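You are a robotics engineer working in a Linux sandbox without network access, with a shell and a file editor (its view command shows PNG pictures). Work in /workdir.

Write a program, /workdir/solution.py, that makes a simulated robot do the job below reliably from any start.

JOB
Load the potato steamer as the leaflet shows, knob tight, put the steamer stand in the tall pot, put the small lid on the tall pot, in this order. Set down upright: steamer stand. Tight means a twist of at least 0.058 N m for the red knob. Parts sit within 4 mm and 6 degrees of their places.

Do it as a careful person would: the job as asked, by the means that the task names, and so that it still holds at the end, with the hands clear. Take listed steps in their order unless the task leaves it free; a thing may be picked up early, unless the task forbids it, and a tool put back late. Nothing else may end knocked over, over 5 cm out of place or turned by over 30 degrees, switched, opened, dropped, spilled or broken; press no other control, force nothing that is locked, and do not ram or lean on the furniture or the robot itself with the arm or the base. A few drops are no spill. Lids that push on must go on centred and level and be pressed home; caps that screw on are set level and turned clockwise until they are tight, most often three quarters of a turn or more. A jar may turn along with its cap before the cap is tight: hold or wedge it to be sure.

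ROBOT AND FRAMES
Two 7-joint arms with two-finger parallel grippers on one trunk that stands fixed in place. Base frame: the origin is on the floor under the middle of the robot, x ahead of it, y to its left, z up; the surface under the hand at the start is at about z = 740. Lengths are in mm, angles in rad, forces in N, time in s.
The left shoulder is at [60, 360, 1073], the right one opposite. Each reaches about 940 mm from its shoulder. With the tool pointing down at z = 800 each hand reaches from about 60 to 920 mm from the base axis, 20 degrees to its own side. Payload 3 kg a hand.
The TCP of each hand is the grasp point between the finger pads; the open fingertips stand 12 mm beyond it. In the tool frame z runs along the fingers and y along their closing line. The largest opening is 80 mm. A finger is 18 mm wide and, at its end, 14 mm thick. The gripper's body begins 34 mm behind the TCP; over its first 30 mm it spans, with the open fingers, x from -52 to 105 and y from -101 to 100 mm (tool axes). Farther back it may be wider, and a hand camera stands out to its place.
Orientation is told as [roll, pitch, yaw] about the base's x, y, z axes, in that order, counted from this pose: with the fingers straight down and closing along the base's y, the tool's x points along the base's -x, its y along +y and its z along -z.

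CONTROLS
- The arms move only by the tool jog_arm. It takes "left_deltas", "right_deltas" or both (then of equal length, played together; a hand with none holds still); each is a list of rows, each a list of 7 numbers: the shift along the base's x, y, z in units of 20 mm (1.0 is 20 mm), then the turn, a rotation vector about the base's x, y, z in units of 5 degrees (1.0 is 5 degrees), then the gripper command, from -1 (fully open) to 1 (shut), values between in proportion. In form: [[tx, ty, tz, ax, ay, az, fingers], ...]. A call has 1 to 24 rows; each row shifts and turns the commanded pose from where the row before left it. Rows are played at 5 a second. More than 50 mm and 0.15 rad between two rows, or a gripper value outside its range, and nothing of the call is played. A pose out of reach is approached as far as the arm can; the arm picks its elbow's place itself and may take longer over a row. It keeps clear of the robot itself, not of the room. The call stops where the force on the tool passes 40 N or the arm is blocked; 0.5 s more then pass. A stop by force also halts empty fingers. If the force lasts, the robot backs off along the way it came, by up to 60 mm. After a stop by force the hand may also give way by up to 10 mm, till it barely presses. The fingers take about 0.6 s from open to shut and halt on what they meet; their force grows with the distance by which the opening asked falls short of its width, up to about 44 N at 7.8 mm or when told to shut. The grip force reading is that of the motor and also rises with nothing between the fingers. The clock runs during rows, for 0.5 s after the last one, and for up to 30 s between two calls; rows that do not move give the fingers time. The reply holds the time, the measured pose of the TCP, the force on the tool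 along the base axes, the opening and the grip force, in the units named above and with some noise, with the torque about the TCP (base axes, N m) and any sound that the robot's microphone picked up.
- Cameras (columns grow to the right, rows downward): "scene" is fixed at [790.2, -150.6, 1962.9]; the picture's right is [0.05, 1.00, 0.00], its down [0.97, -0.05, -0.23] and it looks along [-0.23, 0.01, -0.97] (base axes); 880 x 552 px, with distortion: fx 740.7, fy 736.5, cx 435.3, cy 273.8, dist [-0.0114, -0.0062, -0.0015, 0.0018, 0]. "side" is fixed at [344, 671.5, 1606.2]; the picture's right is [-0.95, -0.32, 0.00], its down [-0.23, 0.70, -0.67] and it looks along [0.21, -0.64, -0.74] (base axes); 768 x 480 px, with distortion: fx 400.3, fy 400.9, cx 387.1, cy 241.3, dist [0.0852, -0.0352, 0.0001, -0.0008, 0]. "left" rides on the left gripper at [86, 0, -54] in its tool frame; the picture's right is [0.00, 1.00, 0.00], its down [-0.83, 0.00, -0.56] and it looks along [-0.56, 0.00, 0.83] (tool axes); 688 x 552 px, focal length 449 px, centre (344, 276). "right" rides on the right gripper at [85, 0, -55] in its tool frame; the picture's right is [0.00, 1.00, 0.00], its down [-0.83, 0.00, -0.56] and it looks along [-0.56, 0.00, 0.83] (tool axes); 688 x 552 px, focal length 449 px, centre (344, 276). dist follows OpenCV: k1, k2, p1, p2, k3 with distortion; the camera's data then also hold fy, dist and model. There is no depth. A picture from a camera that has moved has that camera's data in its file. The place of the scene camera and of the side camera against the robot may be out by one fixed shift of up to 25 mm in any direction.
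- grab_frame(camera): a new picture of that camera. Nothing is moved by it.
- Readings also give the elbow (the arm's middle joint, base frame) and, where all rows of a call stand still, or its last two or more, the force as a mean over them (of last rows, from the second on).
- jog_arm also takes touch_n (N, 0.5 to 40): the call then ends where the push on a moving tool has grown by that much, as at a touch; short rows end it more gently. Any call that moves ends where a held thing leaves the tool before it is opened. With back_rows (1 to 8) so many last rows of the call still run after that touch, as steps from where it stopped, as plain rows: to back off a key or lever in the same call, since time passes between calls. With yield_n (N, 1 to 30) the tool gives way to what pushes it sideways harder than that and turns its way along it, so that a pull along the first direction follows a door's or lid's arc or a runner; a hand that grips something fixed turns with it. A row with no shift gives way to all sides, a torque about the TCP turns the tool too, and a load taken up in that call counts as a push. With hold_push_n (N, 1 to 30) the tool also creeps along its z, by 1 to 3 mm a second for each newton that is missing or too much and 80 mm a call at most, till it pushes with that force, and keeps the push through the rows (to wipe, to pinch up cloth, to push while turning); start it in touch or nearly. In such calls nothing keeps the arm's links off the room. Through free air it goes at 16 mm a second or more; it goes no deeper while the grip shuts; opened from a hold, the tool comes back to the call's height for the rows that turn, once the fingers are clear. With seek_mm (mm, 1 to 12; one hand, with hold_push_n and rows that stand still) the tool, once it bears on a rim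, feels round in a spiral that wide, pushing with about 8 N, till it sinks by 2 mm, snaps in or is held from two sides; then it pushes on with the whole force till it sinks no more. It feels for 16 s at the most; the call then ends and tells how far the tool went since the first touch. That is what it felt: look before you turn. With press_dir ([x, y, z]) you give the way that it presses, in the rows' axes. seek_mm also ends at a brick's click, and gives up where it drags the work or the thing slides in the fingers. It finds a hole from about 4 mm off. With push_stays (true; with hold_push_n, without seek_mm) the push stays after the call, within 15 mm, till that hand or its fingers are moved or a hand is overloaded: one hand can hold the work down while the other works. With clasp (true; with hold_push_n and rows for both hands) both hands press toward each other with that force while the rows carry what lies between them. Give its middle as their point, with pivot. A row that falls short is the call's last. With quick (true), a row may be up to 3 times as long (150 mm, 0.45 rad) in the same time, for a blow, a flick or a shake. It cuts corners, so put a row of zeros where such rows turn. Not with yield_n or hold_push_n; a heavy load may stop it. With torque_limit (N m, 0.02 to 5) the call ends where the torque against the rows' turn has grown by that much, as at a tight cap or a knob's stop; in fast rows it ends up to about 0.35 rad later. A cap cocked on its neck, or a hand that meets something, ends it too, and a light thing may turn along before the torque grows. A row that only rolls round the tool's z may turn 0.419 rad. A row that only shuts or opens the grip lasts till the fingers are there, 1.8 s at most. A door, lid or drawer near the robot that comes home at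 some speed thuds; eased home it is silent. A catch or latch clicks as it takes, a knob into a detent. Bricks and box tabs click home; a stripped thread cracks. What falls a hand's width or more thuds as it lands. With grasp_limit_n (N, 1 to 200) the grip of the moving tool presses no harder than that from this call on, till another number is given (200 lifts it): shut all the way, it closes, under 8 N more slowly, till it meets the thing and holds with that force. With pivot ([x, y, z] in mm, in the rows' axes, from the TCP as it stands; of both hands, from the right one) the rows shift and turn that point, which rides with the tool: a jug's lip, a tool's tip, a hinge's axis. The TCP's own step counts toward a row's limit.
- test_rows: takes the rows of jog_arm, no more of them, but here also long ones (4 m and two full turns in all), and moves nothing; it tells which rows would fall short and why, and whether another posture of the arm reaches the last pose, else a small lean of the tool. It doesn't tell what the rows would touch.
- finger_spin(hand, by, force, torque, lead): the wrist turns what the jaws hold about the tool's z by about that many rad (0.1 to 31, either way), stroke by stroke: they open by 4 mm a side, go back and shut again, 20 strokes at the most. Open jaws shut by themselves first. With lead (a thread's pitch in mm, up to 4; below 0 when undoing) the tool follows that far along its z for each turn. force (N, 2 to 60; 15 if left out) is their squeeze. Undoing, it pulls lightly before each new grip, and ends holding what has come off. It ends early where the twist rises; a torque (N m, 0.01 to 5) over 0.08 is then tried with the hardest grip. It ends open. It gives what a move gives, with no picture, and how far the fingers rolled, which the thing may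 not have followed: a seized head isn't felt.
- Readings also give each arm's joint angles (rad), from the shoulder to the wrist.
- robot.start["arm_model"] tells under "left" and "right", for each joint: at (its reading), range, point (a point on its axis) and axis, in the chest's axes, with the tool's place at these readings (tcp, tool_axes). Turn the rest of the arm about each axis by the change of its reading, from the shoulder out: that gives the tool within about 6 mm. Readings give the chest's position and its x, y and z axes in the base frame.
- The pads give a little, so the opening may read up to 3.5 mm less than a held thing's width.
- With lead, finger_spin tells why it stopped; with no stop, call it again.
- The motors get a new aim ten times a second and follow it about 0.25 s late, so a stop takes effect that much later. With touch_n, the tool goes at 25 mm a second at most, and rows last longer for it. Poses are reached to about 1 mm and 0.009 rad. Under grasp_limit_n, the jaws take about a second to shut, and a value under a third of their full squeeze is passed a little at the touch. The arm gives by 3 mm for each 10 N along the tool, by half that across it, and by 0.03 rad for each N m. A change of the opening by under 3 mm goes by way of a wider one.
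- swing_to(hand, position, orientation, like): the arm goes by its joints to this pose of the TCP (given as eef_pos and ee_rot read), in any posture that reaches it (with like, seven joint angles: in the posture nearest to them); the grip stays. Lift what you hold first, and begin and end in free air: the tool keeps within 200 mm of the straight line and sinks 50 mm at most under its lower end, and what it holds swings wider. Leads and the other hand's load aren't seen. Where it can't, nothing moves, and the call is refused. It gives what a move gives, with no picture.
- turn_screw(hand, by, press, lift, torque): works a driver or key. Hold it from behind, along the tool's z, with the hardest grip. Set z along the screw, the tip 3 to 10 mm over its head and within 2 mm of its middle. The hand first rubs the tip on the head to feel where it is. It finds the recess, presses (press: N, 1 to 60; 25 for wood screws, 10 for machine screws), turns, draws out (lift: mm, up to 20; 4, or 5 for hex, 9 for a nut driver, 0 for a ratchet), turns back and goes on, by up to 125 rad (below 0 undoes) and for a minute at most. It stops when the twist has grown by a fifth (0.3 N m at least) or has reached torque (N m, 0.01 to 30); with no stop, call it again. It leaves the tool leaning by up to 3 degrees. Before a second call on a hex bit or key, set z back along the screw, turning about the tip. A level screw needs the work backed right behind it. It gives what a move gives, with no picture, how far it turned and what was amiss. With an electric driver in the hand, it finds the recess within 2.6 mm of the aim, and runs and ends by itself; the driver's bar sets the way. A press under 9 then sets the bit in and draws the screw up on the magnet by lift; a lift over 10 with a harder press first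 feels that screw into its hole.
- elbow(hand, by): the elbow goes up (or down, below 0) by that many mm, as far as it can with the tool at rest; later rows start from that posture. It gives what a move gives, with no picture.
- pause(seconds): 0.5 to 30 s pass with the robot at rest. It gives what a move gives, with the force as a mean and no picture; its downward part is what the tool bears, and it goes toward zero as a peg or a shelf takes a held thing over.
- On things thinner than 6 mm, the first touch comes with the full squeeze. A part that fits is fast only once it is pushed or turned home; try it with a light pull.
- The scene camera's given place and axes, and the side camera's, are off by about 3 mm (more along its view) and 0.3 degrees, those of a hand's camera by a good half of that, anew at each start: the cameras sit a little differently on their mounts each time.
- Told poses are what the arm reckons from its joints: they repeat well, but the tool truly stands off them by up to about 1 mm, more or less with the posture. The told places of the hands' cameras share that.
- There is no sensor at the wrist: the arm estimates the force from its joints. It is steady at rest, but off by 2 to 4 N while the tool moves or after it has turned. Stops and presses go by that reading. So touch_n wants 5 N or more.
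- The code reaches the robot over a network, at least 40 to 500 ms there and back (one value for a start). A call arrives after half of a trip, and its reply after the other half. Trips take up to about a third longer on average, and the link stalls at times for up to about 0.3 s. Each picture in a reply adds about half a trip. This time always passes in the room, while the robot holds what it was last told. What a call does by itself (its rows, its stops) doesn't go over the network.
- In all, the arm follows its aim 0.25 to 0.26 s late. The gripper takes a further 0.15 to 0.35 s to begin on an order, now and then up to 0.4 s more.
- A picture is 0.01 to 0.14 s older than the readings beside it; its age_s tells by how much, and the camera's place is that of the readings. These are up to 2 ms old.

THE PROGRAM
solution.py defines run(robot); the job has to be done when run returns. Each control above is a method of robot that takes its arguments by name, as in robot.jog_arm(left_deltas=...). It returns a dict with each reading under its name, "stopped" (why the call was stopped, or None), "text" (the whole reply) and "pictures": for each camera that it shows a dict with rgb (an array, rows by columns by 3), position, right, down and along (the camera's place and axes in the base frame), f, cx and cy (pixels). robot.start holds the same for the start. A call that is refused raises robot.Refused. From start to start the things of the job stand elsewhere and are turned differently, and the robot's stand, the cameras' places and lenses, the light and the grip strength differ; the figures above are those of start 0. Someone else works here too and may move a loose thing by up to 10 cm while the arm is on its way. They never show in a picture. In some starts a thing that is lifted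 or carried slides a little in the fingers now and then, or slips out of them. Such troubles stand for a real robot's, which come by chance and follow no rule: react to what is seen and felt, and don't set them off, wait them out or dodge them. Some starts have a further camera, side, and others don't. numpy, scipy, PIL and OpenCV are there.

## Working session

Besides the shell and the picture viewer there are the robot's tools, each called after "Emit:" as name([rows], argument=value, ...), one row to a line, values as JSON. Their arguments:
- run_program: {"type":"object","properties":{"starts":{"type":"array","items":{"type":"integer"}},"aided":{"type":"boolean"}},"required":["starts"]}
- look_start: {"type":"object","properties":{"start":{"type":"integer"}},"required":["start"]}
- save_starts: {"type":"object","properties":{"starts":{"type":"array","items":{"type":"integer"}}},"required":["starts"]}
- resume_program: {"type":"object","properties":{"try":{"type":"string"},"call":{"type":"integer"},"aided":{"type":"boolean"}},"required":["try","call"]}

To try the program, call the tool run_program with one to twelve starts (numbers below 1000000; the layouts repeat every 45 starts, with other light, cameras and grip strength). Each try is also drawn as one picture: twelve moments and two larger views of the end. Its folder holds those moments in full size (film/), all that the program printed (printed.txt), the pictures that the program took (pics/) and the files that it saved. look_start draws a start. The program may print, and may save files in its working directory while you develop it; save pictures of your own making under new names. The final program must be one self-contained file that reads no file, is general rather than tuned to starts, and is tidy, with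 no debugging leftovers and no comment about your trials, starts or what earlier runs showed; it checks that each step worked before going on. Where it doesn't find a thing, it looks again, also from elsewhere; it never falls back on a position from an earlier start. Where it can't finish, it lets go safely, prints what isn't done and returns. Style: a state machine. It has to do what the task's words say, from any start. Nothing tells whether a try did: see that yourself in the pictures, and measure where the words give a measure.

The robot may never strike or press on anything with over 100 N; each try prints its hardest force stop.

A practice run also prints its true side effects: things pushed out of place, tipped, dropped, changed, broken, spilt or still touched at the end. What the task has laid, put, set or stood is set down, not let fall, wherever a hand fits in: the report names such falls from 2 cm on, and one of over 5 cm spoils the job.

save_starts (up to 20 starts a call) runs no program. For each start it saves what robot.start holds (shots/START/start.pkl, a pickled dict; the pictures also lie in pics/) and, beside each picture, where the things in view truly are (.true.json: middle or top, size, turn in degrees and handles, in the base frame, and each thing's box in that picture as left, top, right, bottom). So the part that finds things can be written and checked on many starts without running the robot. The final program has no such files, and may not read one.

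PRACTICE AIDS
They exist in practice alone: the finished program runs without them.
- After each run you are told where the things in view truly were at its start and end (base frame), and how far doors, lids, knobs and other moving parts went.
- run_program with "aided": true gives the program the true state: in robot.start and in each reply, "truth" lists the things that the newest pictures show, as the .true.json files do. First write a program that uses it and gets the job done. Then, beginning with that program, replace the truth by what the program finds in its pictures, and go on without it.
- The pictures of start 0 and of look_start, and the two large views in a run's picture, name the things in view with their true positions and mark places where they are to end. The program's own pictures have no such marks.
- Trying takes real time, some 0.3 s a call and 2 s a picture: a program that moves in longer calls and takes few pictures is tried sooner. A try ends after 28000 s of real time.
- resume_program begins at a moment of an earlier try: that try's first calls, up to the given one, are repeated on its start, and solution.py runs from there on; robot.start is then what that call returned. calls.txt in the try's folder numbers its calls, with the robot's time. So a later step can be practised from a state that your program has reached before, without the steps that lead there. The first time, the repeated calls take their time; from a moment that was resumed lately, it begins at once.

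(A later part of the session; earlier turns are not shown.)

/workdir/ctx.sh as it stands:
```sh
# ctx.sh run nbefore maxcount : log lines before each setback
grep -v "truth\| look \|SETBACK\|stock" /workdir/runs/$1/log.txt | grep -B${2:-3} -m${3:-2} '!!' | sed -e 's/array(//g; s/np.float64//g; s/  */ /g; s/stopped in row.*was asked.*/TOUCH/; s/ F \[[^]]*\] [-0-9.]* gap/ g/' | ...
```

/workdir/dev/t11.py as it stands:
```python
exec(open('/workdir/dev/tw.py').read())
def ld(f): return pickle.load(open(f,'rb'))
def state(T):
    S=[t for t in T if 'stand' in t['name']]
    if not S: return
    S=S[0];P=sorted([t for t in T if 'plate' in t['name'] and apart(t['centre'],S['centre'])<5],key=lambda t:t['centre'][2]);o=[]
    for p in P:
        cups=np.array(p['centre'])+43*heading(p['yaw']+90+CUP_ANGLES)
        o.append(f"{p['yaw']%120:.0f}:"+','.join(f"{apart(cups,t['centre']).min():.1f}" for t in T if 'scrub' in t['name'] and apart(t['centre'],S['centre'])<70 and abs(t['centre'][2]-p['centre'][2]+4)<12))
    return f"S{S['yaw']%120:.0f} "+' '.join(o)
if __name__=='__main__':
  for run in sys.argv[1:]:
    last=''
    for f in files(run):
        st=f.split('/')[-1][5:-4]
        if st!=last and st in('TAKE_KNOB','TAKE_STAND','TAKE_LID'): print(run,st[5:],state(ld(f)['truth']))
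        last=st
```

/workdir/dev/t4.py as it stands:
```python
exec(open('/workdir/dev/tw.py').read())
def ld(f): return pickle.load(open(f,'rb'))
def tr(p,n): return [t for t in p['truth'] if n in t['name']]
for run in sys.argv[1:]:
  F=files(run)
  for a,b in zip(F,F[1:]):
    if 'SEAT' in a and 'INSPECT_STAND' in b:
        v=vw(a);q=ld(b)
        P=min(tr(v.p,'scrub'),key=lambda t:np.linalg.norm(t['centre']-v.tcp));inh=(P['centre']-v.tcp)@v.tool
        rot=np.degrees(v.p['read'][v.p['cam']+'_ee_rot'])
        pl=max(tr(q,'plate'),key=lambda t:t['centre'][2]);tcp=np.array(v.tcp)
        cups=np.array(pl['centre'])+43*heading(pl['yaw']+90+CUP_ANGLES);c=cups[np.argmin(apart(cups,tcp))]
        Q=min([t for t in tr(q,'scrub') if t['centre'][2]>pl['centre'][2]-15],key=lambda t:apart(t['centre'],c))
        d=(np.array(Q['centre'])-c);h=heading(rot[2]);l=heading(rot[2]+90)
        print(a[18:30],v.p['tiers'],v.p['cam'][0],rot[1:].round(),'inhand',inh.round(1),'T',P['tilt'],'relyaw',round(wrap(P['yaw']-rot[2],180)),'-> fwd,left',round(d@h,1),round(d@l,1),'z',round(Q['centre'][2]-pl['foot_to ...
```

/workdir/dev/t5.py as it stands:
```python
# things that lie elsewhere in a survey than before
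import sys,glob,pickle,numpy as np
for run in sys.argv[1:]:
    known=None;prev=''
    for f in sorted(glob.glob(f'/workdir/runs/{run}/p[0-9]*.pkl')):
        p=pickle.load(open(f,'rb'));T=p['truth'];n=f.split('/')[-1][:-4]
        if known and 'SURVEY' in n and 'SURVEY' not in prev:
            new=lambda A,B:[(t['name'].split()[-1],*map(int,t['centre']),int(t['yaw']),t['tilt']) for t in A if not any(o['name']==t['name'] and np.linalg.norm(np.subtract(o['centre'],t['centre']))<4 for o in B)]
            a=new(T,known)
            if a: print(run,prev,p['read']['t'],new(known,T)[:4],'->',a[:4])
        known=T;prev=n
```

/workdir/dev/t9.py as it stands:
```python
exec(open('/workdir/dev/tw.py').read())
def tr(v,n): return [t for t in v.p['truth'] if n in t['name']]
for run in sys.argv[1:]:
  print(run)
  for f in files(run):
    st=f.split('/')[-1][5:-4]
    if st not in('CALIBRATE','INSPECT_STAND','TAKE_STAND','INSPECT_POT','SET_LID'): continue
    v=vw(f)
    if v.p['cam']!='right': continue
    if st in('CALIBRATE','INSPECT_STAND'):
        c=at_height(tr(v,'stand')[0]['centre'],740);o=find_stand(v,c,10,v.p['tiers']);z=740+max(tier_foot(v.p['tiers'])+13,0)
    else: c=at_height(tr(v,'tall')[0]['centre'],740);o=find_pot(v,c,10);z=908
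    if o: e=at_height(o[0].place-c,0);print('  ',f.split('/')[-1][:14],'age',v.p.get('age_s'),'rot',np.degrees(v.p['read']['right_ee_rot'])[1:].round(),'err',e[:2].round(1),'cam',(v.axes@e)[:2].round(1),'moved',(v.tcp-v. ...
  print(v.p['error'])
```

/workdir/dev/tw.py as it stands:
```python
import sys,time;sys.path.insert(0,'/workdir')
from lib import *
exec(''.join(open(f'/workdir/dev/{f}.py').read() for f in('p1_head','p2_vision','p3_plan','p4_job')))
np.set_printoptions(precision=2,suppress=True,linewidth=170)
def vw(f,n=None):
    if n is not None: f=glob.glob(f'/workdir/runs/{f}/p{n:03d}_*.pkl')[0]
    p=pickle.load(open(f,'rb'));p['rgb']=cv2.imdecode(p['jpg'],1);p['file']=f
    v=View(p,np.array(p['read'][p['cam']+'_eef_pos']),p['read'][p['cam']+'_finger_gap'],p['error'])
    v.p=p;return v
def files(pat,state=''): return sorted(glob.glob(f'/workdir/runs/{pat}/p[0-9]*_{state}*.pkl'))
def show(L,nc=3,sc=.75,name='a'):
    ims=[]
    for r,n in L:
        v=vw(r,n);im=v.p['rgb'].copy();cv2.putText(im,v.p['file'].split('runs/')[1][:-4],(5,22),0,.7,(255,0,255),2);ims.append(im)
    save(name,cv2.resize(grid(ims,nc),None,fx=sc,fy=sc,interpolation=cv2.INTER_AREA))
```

View /workdir/v/a.png

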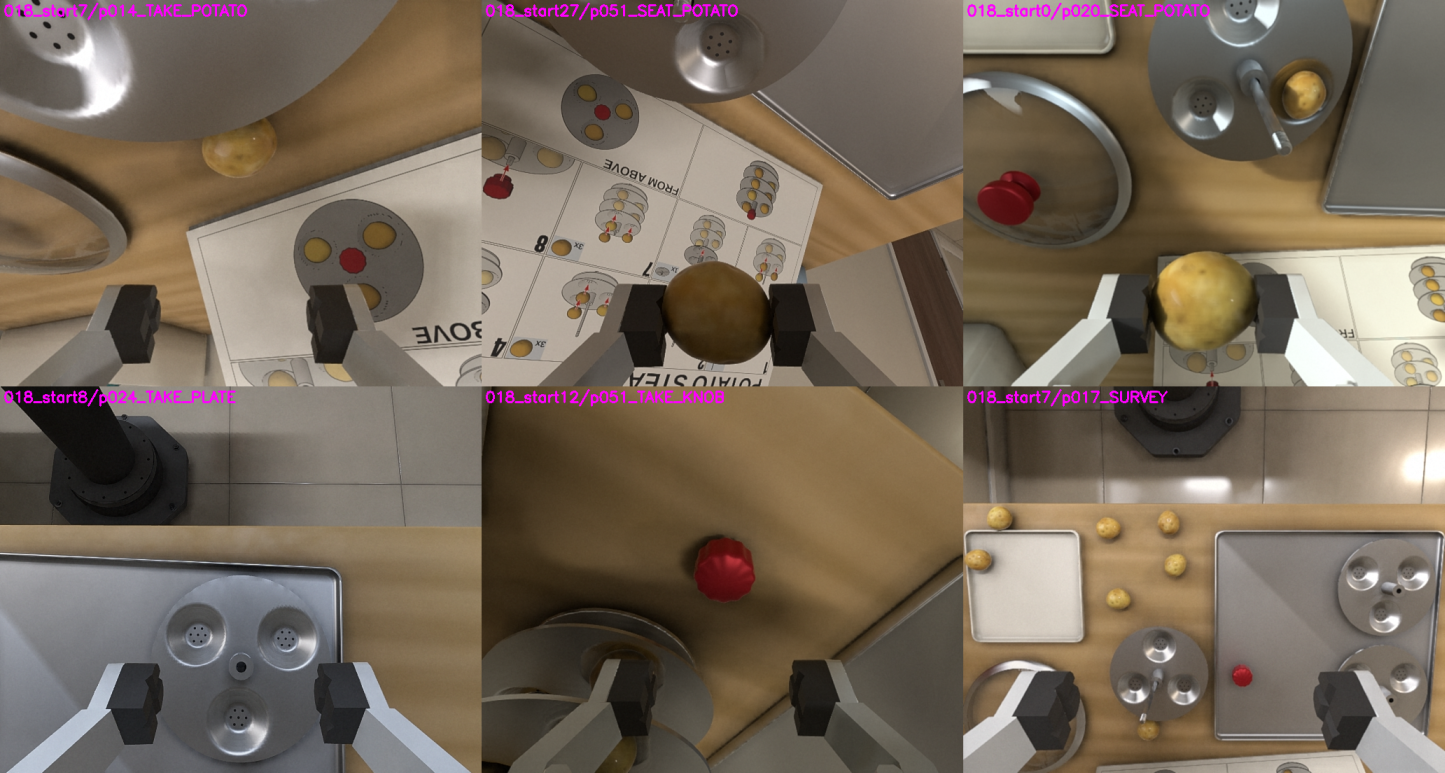

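```bash
cd /workdir && python3 dev/t11.py 018_start{0,2,4,8,11,12,13} | grep -v STAND | cut -c5-; python3 dev/t5.py 018_start{8,12,13} 2>&1 | cut -c1-250 | head -12; cat > /tmp/s.py <<'EOF'
import sys;sys.path.insert(0,'/workdir/dev')
from t11 import *
last=''
for f in files('018_start11'):
    s=state(ld(f)['truth'])
    if s and [x.split(':')[0] for x in s.split()]!=last: print(f.split('/')[-1],s);last=[x.split(':')[0] for x in s.split()]
EOF
python3 /tmp/s.py; python3 dev/t9.py 018_start{0,2,3,4,8,11,12,13,27} | cut -c1-200
```

```text
start0 KNOB S33 100:1.4,1.7,1.4 100:1.0,0.8,0.9 100:1.4,1.0,0.5
start0 LID S3 70:3.7,4.1,2.6 69:2.8,3.7,0.4 68:1.4,1.7,1.5
start2 KNOB S21 91:1.2,0.4,1.0 91:1.2,1.6,0.4 89:0.8,1.4,1.2
start2 LID S102 52:0.6,0.2,0.5 52:1.4,1.2,1.1 50:2.8,2.2,2.4
start4 KNOB S5 89:0.8,0.6,2.2 90:0.6,1.4,0.6 92:0.8,1.5,1.5
start4 LID S99 63:1.6,0.8,3.9 65:0.7,1.0,0.8 67:2.7,2.7,1.0
start8 KNOB S30 90:0.6,1.0,2.5 89:1.2,1.3,1.3 90:0.9,1.0,0.6
start8 LID S110 51:1.6,2.4,2.7 50:2.4,3.6,2.8 50:2.8,3.9,3.6
start11 KNOB S62 90:1.0,1.8,2.3 84:2.5,2.3,1.5 80:1.4,1.1,0.6
start11 LID S49 77:2.7,1.0,1.6 71:1.4,2.3,3.5 67:2.2,0.9,2.0
start12 KNOB S30 91:0.8,2.7,1.4 91:2.1,1.0,1.2 92:0.2,1.1,0.6
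start12 KNOB S30 91:0.8,2.7,1.4 91:2.1,1.0,1.2 93:2.0,2.0,1.1
start12 KNOB S30 91:0.8,2.7,1.4 92:3.6,4.7,1.8 94:2.0,2.0,1.4
start12 LID S96 37:3.4,1.3,3.5 37:3.0,2.9,2.8 38:1.9,3.3,4.0
start13 KNOB S27 96:2.6,2.7,1.9 97:0.9,1.9,1.8 98:1.0,1.1,2.4
start13 LID S118 66:1.9,2.8,3.7 67:0.9,2.4,1.6 68:1.9,0.9,1.0
018_start8 p024_TAKE_PLATE 256.3 [('plate', 559, 403, 765, -92, 0)] -> [('plate', 549, 318, 765, -84, 0)]
018_start12 p061_TAKE_KNOB 536.2 [('potato', 576, 22, 819, -93, 0), ('potato', 510, 60, 819, -68, 0)] -> [('potato', 580, 23, 819, -93, 15), ('potato', 515, 62, 819, -68, 16)]
p000_SURVEY.pkl S62 
p013_INSPECT_STAND.pkl S62 90:
p029_INSPECT_STAND.pkl S62 90:1.0,1.8,1.8 90:
p032_INSPECT_STAND.pkl S62 90:1.0,1.8,1.8 93:1.6
p036_INSPECT_STAND.pkl S62 90:1.0,1.8,2.3 84:2.5,1.5
p042_INSPECT_STAND.pkl S62 90:1.0,1.8,2.3 84:2.5,2.3,1.5 84:
p049_INSPECT_STAND.pkl S62 90:1.0,1.8,2.3 84:2.5,2.3,1.5 82:0.2,1.4
p053_INSPECT_STAND.pkl S62 90:1.0,1.8,2.3 84:2.5,2.3,1.5 80:1.4,1.1,0.6
p056_TIGHTEN_KNOB.pkl S62 90:4.1,1.8,1.8 84:2.0,3.3,1.3 81:2.4,3.0,1.9
p061_TIGHTEN_KNOB.pkl S62 90:3.0,1.8,0.9 84:2.0,2.8,0.5 80:3.7,3.5,2.4
p063_TIGHTEN_KNOB.pkl S62 90:3.0,1.8,0.9 84:2.0,2.3,1.3 81:3.2,4.0,2.8
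p064_TIGHTEN_KNOB.pkl S62 90:3.0,1.8,0.9 84:2.0,2.3,1.3 80:3.7,3.5,2.4
p068_TIGHTEN_KNOB.pkl S57 85:3.8,1.0,1.9 79:2.6,2.7,0.8 76:2.7,4.1,2.8
p069_TIGHTEN_KNOB.pkl S49 77:2.7,1.0,1.6 71:1.8,2.4,0.3 67:3.6,3.7,2.6
p075_LOWER_STAND.pkl S48 77:1.7,1.0,1.7 70:2.0,2.6,4.0 67:2.2,0.9,2.6
p076_INSPECT_POT.pkl S49 77:2.7,1.0,1.6 71:1.4,2.3,3.5 67:2.2,0.9,2.0
018_start0
   p008_CALIBRATE age 0.136 rot [20.  0.] err [-0.9  0.1] cam [ 0.1 -0.8] moved [0. 0. 0.] [1. 1. 0.]
   p035_INSPECT_S age 0.129 rot [ 30. -25.] err [-0.9  1.4] cam [ 0.9 -1.5] moved [0. 0. 0.] [ 1.  0. -1.]
   p042_INSPECT_S age 0.111 rot [20. 70.] err [-1.4  0.7] cam [1.6 0.2] moved [0. 0. 0.] [ 1.  1. -0.]
   p049_INSPECT_S age 0.138 rot [ 30. 140.] err [-1.4  0.9] cam [0.2 1.7] moved [0. 0. 0.] [ 1.  2. -0.]
   p056_INSPECT_S age 0.121 rot [ 30. 110.] err [-0.2  1.6] cam [-0.4  1.6] moved [0. 0. 0.] [2. 2. 0.]
   p064_INSPECT_S age 0.135 rot [ 30. -20.] err [-0.8  1.6] cam [ 1.3 -1.3] moved [0. 0. 0.] [0. 0. 1.]
   p082_INSPECT_S age 0.118 rot [ 30. 102.] err [-0.9  0.8] cam [0.7 0.9] moved [0. 0. 0.] [ 2.  2. -0.]
   p083_TAKE_STAN age 0.138 rot [30. -0.] err [-1.1  1. ] cam [ 1.  -1.1] moved [0. 0. 0.] [ 1. -0.  1.]
   p086_INSPECT_P age 0.133 rot [30. -0.] err [-0.9  0.9] cam [ 0.9 -0.9] moved [0. 0. 0.] [ 2. -0.  0.]
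   p088_SET_LID.p age 0.135 rot [10.  0.] err [-1.3  0.6] cam [ 0.7 -1.2] moved [0. 0. 0.] [ 2.  1. -0.]
[ 0.76  1.23 -0.6  -1.61  2.24 -2.67]
018_start2
   p008_CALIBRATE age 0.038 rot [30. -0.] err [-0.3 -1.1] cam [-1.1 -0.3] moved [0. 0. 0.] [ 1. -0.  0.]
   p018_INSPECT_S age 0.031 rot [30. 20.] err [-0.4  0.2] cam [ 0.4 -0.3] moved [0. 0. 0.] [0. 0. 2.]
   p022_INSPECT_S age 0.028 rot [ 30. -10.] err [-0.3 -0.1] cam [-0.1 -0.2] moved [0. 0. 0.] [1. 0. 1.]
   p025_INSPECT_S age 0.023 rot [ 30. 130.] err [-0.5 -0.6] cam [ 0.7 -0.2] moved [0. 0. 0.] [-0.  0.  2.]
   p026_INSPECT_S age 0.045 rot [ 30. 130.] err [-0.6 -0.4] cam [0.7 0.1] moved [0. 0. 0.] [2. 1. 1.]
   p036_INSPECT_S age 0.035 rot [30. 20.] err [-0.5 -0.1] cam [ 0.1 -0.5] moved [0. 0. 0.] [ 1. -1.  1.]
   p040_INSPECT_S age 0.044 rot [ 30. 130.] err [-0.4 -0.7] cam [ 0.8 -0.3] moved [0. 0. 0.] [ 0. -0.  1.]
   p047_INSPECT_S age 0.021 rot [ 30. -10.] err [-0.  -0.2] cam [-0.2 -0. ] moved [0. 0. 0.] [0. 0. 1.]
   p074_INSPECT_S age 0.04 rot [30. 92.] err [-0.9 -0.5] cam [ 0.9 -0.5] moved [0. 0. 0.] [1. 0. 1.]
   p075_TAKE_STAN age 0.041 rot [30. -0.] err [-0.4  0.9] cam [ 0.9 -0.4] moved [0. 0. 0.] [-0.  1.  1.]
   p078_INSPECT_P age 0.036 rot [30.  0.] err [-0.3  0.9] cam [ 0.9 -0.3] moved [0. 0. 0.] [-0.  0.  0.]
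   p080_SET_LID.p age 0.017 rot [10. 10.] err [-0.9  1.1] cam [ 1.2 -0.6] moved [0. 0. 0.] [ 1. -0.  1.]
[-0.96 -2.55 -0.34 -0.93  3.68  1.7 ]
018_start3
   p008_CALIBRATE age 0.044 rot [10.  0.] err [1.2 0.4] cam [0.4 1.1] moved [0. 0. 0.] [-2.  1.  0.]
   p017_INSPECT_S age 0.04 rot [ 30. 130.] err [ 0.1 -0.1] cam [-0.  -0.2] moved [0. 0. 0.] [-1.  2. -0.]
   p020_INSPECT_S age 0.05 rot [ 30. 130.] err [ 0.2 -0.1] cam [-0.1 -0.2] moved [0. 0. 0.] [-0.  2.  0.]
   p023_INSPECT_S age 0.034 rot [ 30. 110.] err [-0.3 -0.5] cam [ 0.5 -0.3] moved [0. 0. 0.] [-1.  2.  1.]
   p029_INSPECT_S age 0.043 rot [ 30. -65.] err [-0.3  1.6] cam [ 0.4 -1.6] moved [0. 0. 0.] [-1.  0.  1.]
   p032_INSPECT_S age 0.04 rot [ 30. 110.] err [-0.8  0.1] cam [0.7 0.4] moved [0. 0. 0.] [0. 1. 0.]
   p036_INSPECT_S age 0.036 rot [ 30. 130.] err [-0.6  0. ] cam [0.5 0.4] moved [0. 0. 0.] [-1.  1.  1.]
   p042_INSPECT_S age 0.048 rot [10. 10.] err [-0.6  0.4] cam [ 0.5 -0.5] moved [0. 0. 0.] [-1.  1. -0.]
   p045_INSPECT_S age 0.032 rot [ 30. -60.] err [-0.7  0.7] cam [-0.2 -0.9] moved [0. 0. 0.] [-2.  0. -1.]
   p048_INSPECT_S age 0.044 rot [ 30. 110.] err [-0.5 -0.5] cam [ 0.7 -0.3] moved [0. 0. 0.] [ 0.  1. -0.]
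   p067_TAKE_STAN age 0.039 rot [10.  0.] err [-1.   0.2] cam [ 0.2 -0.9] moved [0. 0. 0.] [-0.  0. -0.]
[ 1.43 -1.95 -5.36  1.74  0.52 -0.65]
018_start4
   p008_CALIBRATE age 0.044 rot [10.  0.] err [ 1.3 -0.1] cam [-0.1  1.2] moved [0. 0. 0.] [-0. -1. -0.]
   p024_INSPECT_S age 0.03 rot [ 30. 130.] err [ 1.7 -0.5] cam [-1.  -1.4] moved [0. 0. 0.] [ 0. -0.  0.]
   p030_INSPECT_S age 0.042 rot [ 30. -50.] err [-1.4  1.1] cam [-0.3 -1.7] moved [0. 0. 0.] [0. 0. 1.]
   p034_INSPECT_S age 0.028 rot [ 30. 130.] err [ 0.3 -0.5] cam [ 0.1 -0.6] moved [0. 0. 0.] [ 0. -0. -1.]
   p043_INSPECT_S age 0.035 rot [ 30. -60.] err [-0.7  0.9] cam [-0.1 -1.1] moved [0. 0. 0.] [-2. -1. -1.]
   p070_TAKE_STAN age 0.034 rot [30.  0.] err [-1.9 -1. ] cam [-1.  -1.9] moved [0. 0. 0.] [-0. -1.  1.]
   p073_INSPECT_P age 0.037 rot [30.  0.] err [-1.9 -0.9] cam [-0.9 -1.9] moved [0. 0. 0.] [-1. -2.  0.]
   p075_SET_LID.p age 0.033 rot [10.  0.] err [-1.9 -1. ] cam [-1.  -1.8] moved [0. 0. 0.] [-1.  0. -1.]
[ 0.1   1.91  1.53  3.89 -0.73  3.03]
018_start8
   p008_CALIBRATE age 0.038 rot [10.  0.] err [-0.  -1.3] cam [-1.3 -0. ] moved [0. 0. 0.] [ 1. -1. -1.]
   p016_INSPECT_S age 0.028 rot [ 30. 120.] err [-0.4 -1.9] cam [ 1.3 -1.5] moved [0. 0. 0.] [ 0. -1. -0.]
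   p046_INSPECT_S age 0.03 rot [ 30. 130.] err [-0.2 -2.5] cam [ 1.7 -1.8] moved [0. 0. 0.] [ 1.  1. -2.]
   p052_INSPECT_S age 0.029 rot [ 30. -50.] err [-0.2  0.3] cam [ 0.  -0.3] moved [0. 0. 0.] [ 0. -1. -1.]
   p079_TAKE_STAN age 0.041 rot [20.  0.] err [-2.1  0.5] cam [ 0.5 -2.1] moved [0. 0. 0.] [ 0. -1. -2.]
   p082_INSPECT_P age 0.026 rot [20.  0.] err [-2.1  0.5] cam [ 0.5 -2. ] moved [0. 0. 0.] [ 1. -1. -1.]
   p084_SET_LID.p age 0.039 rot [-10.  70.] err [-2.3 -0.4] cam [ 2.  -0.8] moved [0. 0. 0.] [ 1. -0. -2.]
[ 0.6  -0.3   2.27  0.02  1.3   3.3 ]
018_start11
   p008_CALIBRATE age 0.031 rot [ 30. -45.] err [0.2 2.2] cam [ 1.7 -1.4] moved [0. 0. 0.] [-0.  1. -1.]
   p032_INSPECT_S age 0.05 rot [ 30. -40.] err [-1.3  1.6] cam [ 0.4 -2. ] moved [0. 0. 0.] [-0.  1. -1.]
   p036_INSPECT_S age 0.033 rot [ 30. 130.] err [0.8 1.2] cam [-1.3  0.4] moved [0. 0. 0.] [ 1.  2. -2.]
   p039_INSPECT_S age 0.052 rot [ 30. 125.] err [0.7 1.4] cam [-1.3  0.7] moved [0. 0. 0.] [ 2.  1. -1.]
   p049_INSPECT_S age 0.025 rot [ 30. 120.] err [0.6 0.1] cam [-0.5 -0.2] moved [0. 0. 0.] [ 1.  1. -1.]
   p053_INSPECT_S age 0.03 rot [ 30. 115.] err [0.2 0.3] cam [-0.3  0.2] moved [0. 0. 0.] [ 1.  2. -1.]
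   p073_TAKE_STAN age 0.05 rot [20.  0.] err [-0.4  0.4] cam [ 0.4 -0.4] moved [0. 0. 0.] [ 0.  2. -2.]
   p076_INSPECT_P age 0.053 rot [20.  0.] err [0.1 0.4] cam [0.4 0.1] moved [0. 0. 0.] [-0. -0. -1.]
   p078_SET_LID.p age 0.027 rot [0. 0.] err [-0.7  0.4] cam [ 0.4 -0.6] moved [0. 0. 0.] [ 0.  2. -2.]
[ 0.7  -0.39  0.97 -2.77 -6.63 -0.93]
018_start12
   p008_CALIBRATE age 0.031 rot [ 30. -15.] err [-0.5 -0.1] cam [-0.2 -0.5] moved [0. 0. 0.] [-0. -1.  1.]
   p020_INSPECT_S age 0.046 rot [ 30. 100.] err [ 1.5 -0.6] cam [-1.4 -0.8] moved [0. 0. 0.] [-0. -1. -0.]
   p023_INSPECT_S age 0.035 rot [ 30. 130.] err [ 1.8 -0.1] cam [-1.3 -1.2] moved [0. 0. 0.] [-1. -0.  1.]
   p030_INSPECT_S age 0.024 rot [ 30. -10.] err [ 0.8 -1.3] cam [-1.2  1. ] moved [0. 0. 0.] [-0. -2.  0.]
   p037_INSPECT_S age 0.021 rot [ 30. 110.] err [ 1.8 -0.6] cam [-1.5 -1.2] moved [0. 0. 0.] [ 1. -1. -0.]
   p044_INSPECT_S age 0.046 rot [ 30. -10.] err [ 0.6 -1.1] cam [-1.   0.8] moved [0. 0. 0.] [-0. -2.  1.]
   p060_INSPECT_S age 0.053 rot [ 30. -15.] err [ 1.2 -0.5] cam [-0.1  1.3] moved [0. 0. 0.] [-1. -1.  1.]
   p070_INSPECT_S age 0.04 rot [ 30. -15.] err [ 0.  -0.8] cam [-0.8  0.2] moved [0. 0. 0.] [-2. -2.  1.]
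   p091_INSPECT_S age 0.039 rot [ 30. 159.] err [ 1.3 -0.4] cam [-0.  -1.3] moved [0. 0. 0.] [0. 0. 1.]
   p092_TAKE_STAN age 0.023 rot [20. -0.] err [ 0.4 -1.6] cam [-1.6  0.4] moved [0. 0. 0.] [-1. -1.  1.]
   p095_INSPECT_P age 0.03 rot [20.  0.] err [ 0.4 -1.4] cam [-1.4  0.4] moved [0. 0. 0.] [ 1. -0.  1.]
   p097_SET_LID.p age 0.027 rot [10.  0.] err [ 0.4 -1.5] cam [-1.5  0.3] moved [0. 0. 0.] [-0. -2.  0.]
[-0.23  0.85 -1.58 -2.34 -3.96  0.19]
018_start13
   p008_CALIBRATE age 0.02 rot [ 30. -15.] err [-0.4  0.3] cam [ 0.2 -0.5] moved [0. 0. 0.] [ 1. -0.  0.]
   p019_INSPECT_S age 0.041 rot [ 30. 110.] err [-0.1 -1.4] cam [ 0.6 -1.3] moved [0. 0. 0.] [ 1. -0. -1.]
   p024_INSPECT_S age 0.027 rot [ 30. 130.] err [-0.1 -1.6] cam [ 1.1 -1.1] moved [0. 0. 0.] [ 1. -1.  1.]
   p037_INSPECT_S age 0.027 rot [ 30. 100.] err [ 0.2 -1.3] cam [ 0.  -1.3] moved [0. 0. 0.] [1. 0. 1.]
   p043_INSPECT_S age 0.037 rot [ 30. -15.] err [1.  0.5] cam [0.8 0.8] moved [0. 0. 0.] [ 0. -2. -0.]
   p069_INSPECT_S age 0.028 rot [ 30. 108.] err [ 1.4 -1. ] cam [-1.  -1.4] moved [0. 0. 0.] [ 1. -1.  1.]
   p072_TAKE_STAN age 0.046 rot [30. -0.] err [-0.5  0.9] cam [ 0.9 -0.5] moved [0. 0. 0.] [ 1. -1. -0.]
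   p081_INSPECT_S age 0.051 rot [ 30. -15.] err [1.5 0.2] cam [0.6 1.4] moved [0. 0. 0.] [ 0. -1.  1.]
   p082_TAKE_STAN age 0.035 rot [30. -0.] err [0.2 0.8] cam [0.8 0.2] moved [0. 0. 0.] [ 0. -2.  0.]
   p085_INSPECT_P age 0.032 rot [30. -0.] err [-0.1  0.9] cam [ 0.9 -0.1] moved [0. 0. 0.] [1. 0. 1.]
   p087_SET_LID.p age 0.021 rot [10.  0.] err [-0.3  0.7] cam [ 0.7 -0.3] moved [0. 0. 0.] [ 1. -2. -1.]
[ 0.78 -2.    0.9  -3.96  2.88  0.82]
018_start27
   p010_CALIBRATE age 0.026 rot [ 0. -0.] err [2.2 0.1] cam [0.1 1.8] moved [0. 0. 0.] [ 2. -1.  1.]
   p018_INSPECT_S age 0.027 rot [ 30. 155.] err [1.1 0.1] cam [-0.6 -0.9] moved [0. 0. 0.] [3. 0. 0.]
   p024_INSPECT_S age 0.02 rot [ 30. 160.] err [ 0.7 -0.5] cam [ 0.2 -0.8] moved [0. 0. 0.] [ 3. -1.  0.]
   p031_INSPECT_S age 0.034 rot [ 30. 150.] err [ 0.2 -0.6] cam [ 0.4 -0.5] moved [0. 0. 0.] [ 3. -0. -0.]
   p039_INSPECT_S age 0.048 rot [ 30. 160.] err [ 0.1 -0.7] cam [ 0.7 -0.3] moved [0. 0. 0.] [ 3. -0.  2.]
   p048_INSPECT_S age 0.036 rot [ 30. 160.] err [1.2 0.4] cam [-0.8 -1. ] moved [0. 0. 0.] [ 3. -0. -0.]
   p060_INSPECT_S age 0.045 rot [ 30. -90.] err [-0.2  2.1] cam [-0.2 -2.1] moved [0. 0. 0.] [ 1. -1.  1.]
   p083_TAKE_STAN age 0.016 rot [10.  0.] err [-0.9  0.9] cam [ 0.9 -0.8] moved [0. 0. 0.] [ 2. -2.  0.]
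[ 0.93 -0.85  5.24  5.86  2.79  4.57]
```

```bash
cd /workdir && cat > dev/t14.py <<'EOF'
import sys;sys.path.insert(0,'/workdir/dev')
from t11 import *
for run in sys.argv[1:]:
    o=[];last='';on=False
    for f in files(run):
        st=f.split('/')[-1][5:-4]
        on|=st=='TAKE_KNOB'
        if not on or st=='SURVEY': continue
        T=ld(f)['truth']
        if st!=last: o.append(st.split('_')[0][:3]+st.split('_')[1][0]+':')
        last=st;o.append(str(sum(t['tilt']>3 for t in T if 'scrub' in t['name'])))
    print(run[4:],' '.join(o).replace(': ',':'))
EOF
python3 dev/t14.py 018_start{0,2,3,4,8,11,12,13,27}; for r in 8 11; do awk '/== SET_KNOB/,/== INSPECT_STAND/' runs/018_start$r/log.txt | grep -v "truth\|find_knobs\| look " | sed -e 's/array(//g; s/np.float64//g; s/  */ /g; s/stopped in row.*was asked.*/TOUCH/;s/find_plates \[[^]]*\]/fp/' | cut -c1-130 | head -21|tail -19; done
```

```text
start0 TAKK:1 SETK:1 TIGK:6 5 5 5 5 5 5 5 5 5 5 5 5 5 5 INSS:5 TAKS:5 5 LOWS:7 INSP:7 TAKL:7 SETL:7 INSL:7
start2 TAKK:3 SETK:3 TIGK:3 3 3 3 3 4 4 4 4 4 4 4 4 4 4 4 INSS:4 TAKS:4 4 LOWS:5 INSP:5 TAKL:5 SETL:5 INSL:5
start3 TAKK:1 SETK:1 TIGK:1 1 1 1 1 1 1 1 1 1 1 1 1 1 1 INSS:1 TAKS:1 1
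start4 TAKK:0 SETK:0 TIGK:0 0 0 1 1 1 1 1 1 1 1 1 1 1 1 INSS:1 TAKS:1 1 LOWS:3 INSP:3 TAKL:3 SETL:3 INSL:3
start8 TAKK:1 SETK:1 TIGK:1 1 1 1 1 1 1 1 1 1 1 1 1 0 0 0 INSS:0 TAKS:0 0 LOWS:7 INSP:7 TAKL:7 SETL:7 INSL:7
start11 TAKK:2 SETK:2 TIGK:7 7 7 7 7 7 7 7 7 7 7 7 7 7 INSS:7 7 7 TAKS:7 7 LOWS:8 INSP:8 TAKL:8 SETL:8 INSL:8
start12 TAKK:0 INSS:1 TAKK:1 INSS:4 TAKK:4 SETK:5 TIGK:5 5 4 4 6 5 5 5 5 5 5 5 5 5 5 5 5 5 INSS:5 TAKS:5 5 LOWS:8 INSP:8 TAKL:8 SETL:8 INSL:8
start13 TAKK:2 SETK:2 TIGK:2 2 2 3 2 2 2 2 2 2 2 2 2 2 2 INSS:7 7 7 TAKS:7 INSS:7 TAKS:7 7 LOWS:8 INSP:7 TAKL:7 SETL:7 INSL:7
start27 TAKK:3 SETK:3 TIGK:3 3 4 3 4 4 5 5 5 5 5 5 5 5 INSS:5 TAKS:5 5
 607.3 knob z 978.1 tcp [645.4 59.6 984.2]
 607.3 fp [([646.3, 59.7, 843.5]), 0.78, (59.3), (0.3), 'err', [ 0.3, -0.3]))]
 609.2 move l 2 [647.5 61.4 932.5 -0.3 0. 62. ] F [-1.5, 0.9, -0.7] 0.06 gap 29.0 21.9 [ 39 28 -13 101 8 51 84] 
 610.2 move l 1 [646.4 60. 926.1 -0.1 -0.3 61.9] F [-0.6, 0.8, 0.4] 0.02 gap 29.0 21.9 [ 39 29 -13 101 8 51 84] 
 612.7 feel l 10 [646.8 60.8 913.6 -0.1 -0.2 61.6] F [-0.5, -1.6, 0.1] 0.04 gap 29.0 22.6 [ 38 30 -13 102 8 50 84] TOUCH
 614.1 press l 3 [646.8 60.7 913.6 -0.1 -0.2 61.6] F [-1.6, -0.5, 3.9] 0.06 gap 29.0 22.5 [ 38 30 -13 102 8 49 84] 
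 614.1 == TIGHTEN_KNOB (3, 0, False, False)
 616.4 let_go l 3 [646.8 60.7 913.7 -0.1 -0.2 61.6] F [-0.6, -1.1, 0.0] 0.03 gap 46.1 0.0 [ 38 30 -13 102 8 49 84] 
 617.7 fp [([646.3, 60.1, 843.1]), 0.63, (59.5), (0.2), 'err', [-0.7, 0.1]))]
 621.7 grip_knob_anew l 13 [646.6 60.7 910.6 -0.1 -0.2 61.6] F [-0.6, -1.6, 0.3] 0.1 gap 46.1 0.1 [ 38 30 -13 102 8 49 84] 
 624.1 grip l 2 [646.6 60.7 910.6 -0.1 -0.2 61.6] F [-0.4, -1.6, 0.3] 0.12 gap 29.5 6.9 [ 38 30 -13 102 8 49 84] 
 625.5 press l 3 [646.9 60.6 910.6 0.2 -0.1 61.5] F [-4.2, -1.7, 7.5] 0.1 gap 29.0 20.4 [ 38 30 -13 101 8 50 83] 
 628.7 turn_knob l 12 [ 647.6 60.7 909.8 0.1 0.2 -205.8] F [1.5, 5.6, 7.4] 0.23 gap 29.0 21.8 [ -4 35 35 101 -25 52 -164] 
 631.2 let_go l 3 [ 647.4 60.7 909.8 0.1 0.2 -205.8] F [4.6, 4.7, -2.1] 0.21 gap 46.1 0.0 [ -4 35 35 101 -25 52 -164] 
 632.5 fp [([647.3, 60. , 843.1]), 0.6, (59.5), (0.1), 'err', [ 0.3, -0. ]))]
 636.6 grip_knob_anew l 13 [647. 61.1 906.3 0. 0.1 62. ] F [-0.3, -1.8, -3.2] 0.04 gap 46.1 0.1 [ 36 30 -10 102 7 49 85] 
 639.3 grip l 2 [647.2 60.9 906.4 0. 0.1 61.7] F [-0.8, -1.8, -3.4] -0.03 gap 29.3 6.6 [ 36 30 -10 102 7 49 84] 
 640.7 press l 3 [647.3 60.8 906.3 0. 0.1 61.7] F [-3.6, -0.5, 4.4] -0.01 gap 29.0 21.7 [ 36 30 -10 102 7 49 84] 
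 644.0 turn_knob l 12 [ 647. 60.7 905.7 0.1 0.2 -205.6] F [-1.1, 6.2, 6.6] 0.15 gap 29.0 21.7 [ -4 36 35 101 -25 52 -163] 
 528.4 knob z 978.4 tcp [589.6 89. 984.1]
 528.4 fp [([588.6, 88.2, 842.9]), 0.77, (50.1), (0.3), 'err', [-0.4, -0.8]))]
 529.8 move l 2 [587.6 87.5 931.8 0.1 0. 61.6] F [-1.8, 1.6, 1.2] -0.04 gap 28.7 33.6 [ 10 19 18 117 -8 46 94] 
 530.6 move l 1 [589.1 87.8 926. 0.1 0.1 62.1] F [-2.7, 0.8, 2.6] 0.02 gap 28.7 34.2 [ 10 19 18 117 -8 45 95] 
 532.9 feel l 10 [588.2 87.8 913.5 0.2 0. 61.6] F [1.8, 0.8, 0.7] -0.03 gap 28.7 33.9 [ 10 20 17 117 -9 44 95] TOUCH
 534.1 press l 3 [588.2 87.8 913.4 0.2 0. 61.6] F [0.6, 1.5, 5.2] -0.04 gap 28.7 34.1 [ 10 20 17 117 -9 44 95] 
 534.1 == TIGHTEN_KNOB (3, 0, False, False)
 536.1 let_go l 3 [588.2 87.8 913.4 0.2 0. 61.6] F [1.3, 0.8, -1.0] -0.08 gap 45.8 0.0 [ 10 20 17 117 -9 44 95] 
 537.2 fp [([588.7, 89. , 842.9]), 0.59, (51.0), (0.2), 'err', [-0.3, -1. ]))]
 540.6 grip_knob_anew l 13 [588. 89.7 910. 0.1 0. 61.6] F [1.7, -0.1, -1.7] -0.1 gap 45.8 0.1 [ 10 21 17 117 -9 43 95] 
 543.0 grip l 2 [588.7 89.3 910. 0.1 0.1 61.6] F [2.9, -0.9, -1.2] 0.01 gap 29.3 8.4 [ 10 21 17 117 -9 43 95] 
 544.2 press l 3 [588.7 89.1 909.9 -0.1 -0.2 61.6] F [-0.6, 0.4, 7.9] -0.03 gap 29.0 33.1 [ 11 21 17 117 -9 43 95] 
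 547.2 turn_knob l 12 [ 589.3 89. 909.3 -0.1 0.3 -205.9] F [7.5, -1.6, 8.7] -0.14 gap 29.0 33.0 [ -29 38 61 115 -42 53 -152] 
 549.6 let_go l 3 [ 589.5 89. 909.3 -0.1 0.2 -205.8] F [4.5, 0.2, 0.6] -0.09 gap 45.8 0.1 [ -29 38 61 115 -42 53 -152] 
 550.7 fp [([589.1, 88.6, 842.9]), 0.61, (50.5), (0.2), 'err', [-0.9, -0.4]))]
 554.1 grip_knob_anew l 13 [588.8 89.2 906.5 -0.1 0.1 62. ] F [0.7, -0.1, -0.2] -0.17 gap 45.8 0.1 [ 13 21 15 118 -7 43 94] 
 556.7 grip l 2 [588.9 89.2 906.5 -0.2 0.1 61.6] F [1.5, 1.0, -2.5] -0.19 gap 29.3 5.1 [ 13 21 15 118 -7 43 94] 
 557.9 press l 3 [588.9 89.2 906.4 -0.3 0.1 61.7] F [2.9, 2.9, 6.9] -0.11 gap 29.0 31.8 [ 13 21 15 118 -8 42 94] 
 560.9 turn_knob l 12 [ 588.8 89.2 905.8 -0.2 0.3 -206.2] F [5.3, 2.2, 11.8] -0.08 gap 29.0 31.5 [ -29 38 60 115 -43 52 -152] 
```

```bash
cd /workdir && awk '/look 33 /,/look 36 /' runs/018_start11/log.txt | grep -v "truth" | sed -e 's/array(//g; s/np.float64//g; s/  */ /g; s/stopped in row.*was asked.*/TOUCH/;s/find_plates \[[^]]*\]/fp/' | cut -c1-150; python3 dev/t4.py 018_start11 | cut -c1-160 | head -12
```

```text
 315.9 look 33 left
 315.9 find_potatoes [ 533.6 -181.2 756. ] [([ 533.9, -183.3, 756. ]), 0.9, (0.0), (0.0), 'err', [-0.1, 0.7]))]
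 321.8 move l 23 [ 369.2 559.3 1198.5 -0.5 0.1 30.1] F [4.1, -1.6, -2.0] 0.06 gap 50.5 0.1 [ 6 -41 -29 132 -18 85 16] 
 326.9 move r 11 [ 534.6 -181.3 955.7 -0.1 25.1 70.1] F [1.7, -1.8, 0.2] -0.07 gap 49.6 0.0 [ 35 12 -9 120 -17 68 -35] 
 328.9 move r 3 [ 534.3 -180. 834.4 0.3 25. 70.2] F [1.1, -0.4, -0.5] -0.06 gap 49.6 0.0 [ 36 25 -10 122 -16 53 -33] 
 330.0 look 34 right
 330.0 find_potatoes [ 533.1 -183.6 758. ] [([ 534.2, -183.3, 758. ]), 0.89, (0.0), (0.0), 'err', [0.2, 0.7]))]
 331.6 move r 2 [ 535.8 -180.2 786.6 0. 25. 69.9] F [0.7, -1.4, -0.7] 0.1 gap 49.6 0.0 [ 35 31 -10 121 -16 48 -31] 
 333.2 feel r 5 [ 535.1 -179.7 764.9 0. 25. 69.9] F [0.9, 0.5, 1.0] -0.07 gap 49.6 0.1 [ 35 34 -10 120 -16 46 -31] 
 335.8 grip r 2 [ 535. -179.9 764.7 0. 25. 69.9] F [0.6, 0.2, 1.2] -0.06 gap 29.6 19.5 [ 35 34 -10 120 -16 46 -31] 
 335.8 plan Plan(cost=(0.4116614125624273), hand='right', take=[ 535.3, -180.3, 764.8, 0. , 25. , 70. ]), leave=[542.7, 91.2, 831.3, 0. , 25. , 130. ]
 335.8 == SEAT_POTATO (2, 5, False, False)
 339.1 move r 14 [542.5 91.4 955.2 -0.1 25.2 130.3] F [-1.3, -1.3, -1.9] -0.1 gap 29.3 18.9 [ 47 29 2 96 -30 62 -66] 
 340.2 look 35 right
 340.2 fp [([588.8, 90.7, 802.1]), 0.76, (62.5), (0.9), 'err', [-0.2, 0.7]))]
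 341.7 move r 3 [544.2 92.3 861.5 -0.3 25.1 130.2] F [1.4, -2.2, -0.9] -0.09 gap 29.3 18.8 [ 47 37 1 97 -32 54 -61] 
 342.7 move r 2 [543.5 90.5 843.5 0.2 24.9 129.9] F [0.3, -0.8, -0.2] -0.07 gap 29.3 19.1 [ 47 39 1 97 -32 53 -60] 
 344.1 feel r 4 [544.4 91.4 830.9 0.1 24.8 129.8] F [0.7, 0.5, 0.4] 0.22 gap 29.3 19.3 [ 47 40 1 96 -33 52 -59] 
 347.9 let_go r 13 [544.2 90.5 954.2 0.1 24.8 129.9] F [-1.4, 0.1, -1.0] 0.08 gap 50.2 0.0 [ 48 29 1 96 -28 62 -66] 
 347.9 == INSPECT_STAND (2, 4, False, False)
 349.6 move r 2 [559.6 126.1 960.8 0.1 30.2 129.8] F [-0.8, -1.0, -0.5] 0.24 gap 50.2 0.0 [ 51 36 0 83 -32 70 -65] 
 350.7 look 36 right
start11/p015 1 l [ -15. -170.] inhand [-2.8  1.2  7.5] T 2 relyaw 24 -> fwd,left 2.5 -0.2 z 17.0 tilt 3 ry 25
start11/p019 1 l [  25. -100.] inhand [-1.4  0.1  8.2] T 9 relyaw -45 -> fwd,left -0.8 -2.7 z 17.0 tilt 23 ry -44
start11/p023 1 l [  35. -130.] inhand [ 1.6 -0.1  7.8] T 1 relyaw -39 -> fwd,left -0.1 -1.4 z 17.0 tilt 0 ry -39
start11/p031 2 r [ 15. -10.] inhand [-2.2 -0.4  6.6] T 0 relyaw 19 -> fwd,left 1.5 0.3 z 19.0 tilt 2 ry 21
start11/p035 2 r [ 25. 130.] inhand [0.7 0.1 7.3] T 0 relyaw 0 -> fwd,left -1.0 1.1 z 17.0 tilt 0 ry -7
start11/p038 2 r [ 15. 110.] inhand [-0.5 -0.8  7.3] T 1 relyaw 73 -> fwd,left 1.8 -1.4 z 17.0 tilt 0 ry 72
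start11/p045 3 l [  35. -120.] inhand [ 0.5 -0.6  7.8] T 1 relyaw -34 -> fwd,left 0.0 -0.6 z 17.0 tilt 0 ry -34
start11/p048 3 r [ 25. 120.] inhand [0.5 0.3 7.4] T 1 relyaw 89 -> fwd,left 0.7 1.2 z 17.0 tilt 0 ry 87
start11/p052 3 r [-15.  70.] inhand [-0.4  1.   7.4] T 1 relyaw 49 -> fwd,left 1.1 0.0 z 17.0 tilt 0 ry 48
```

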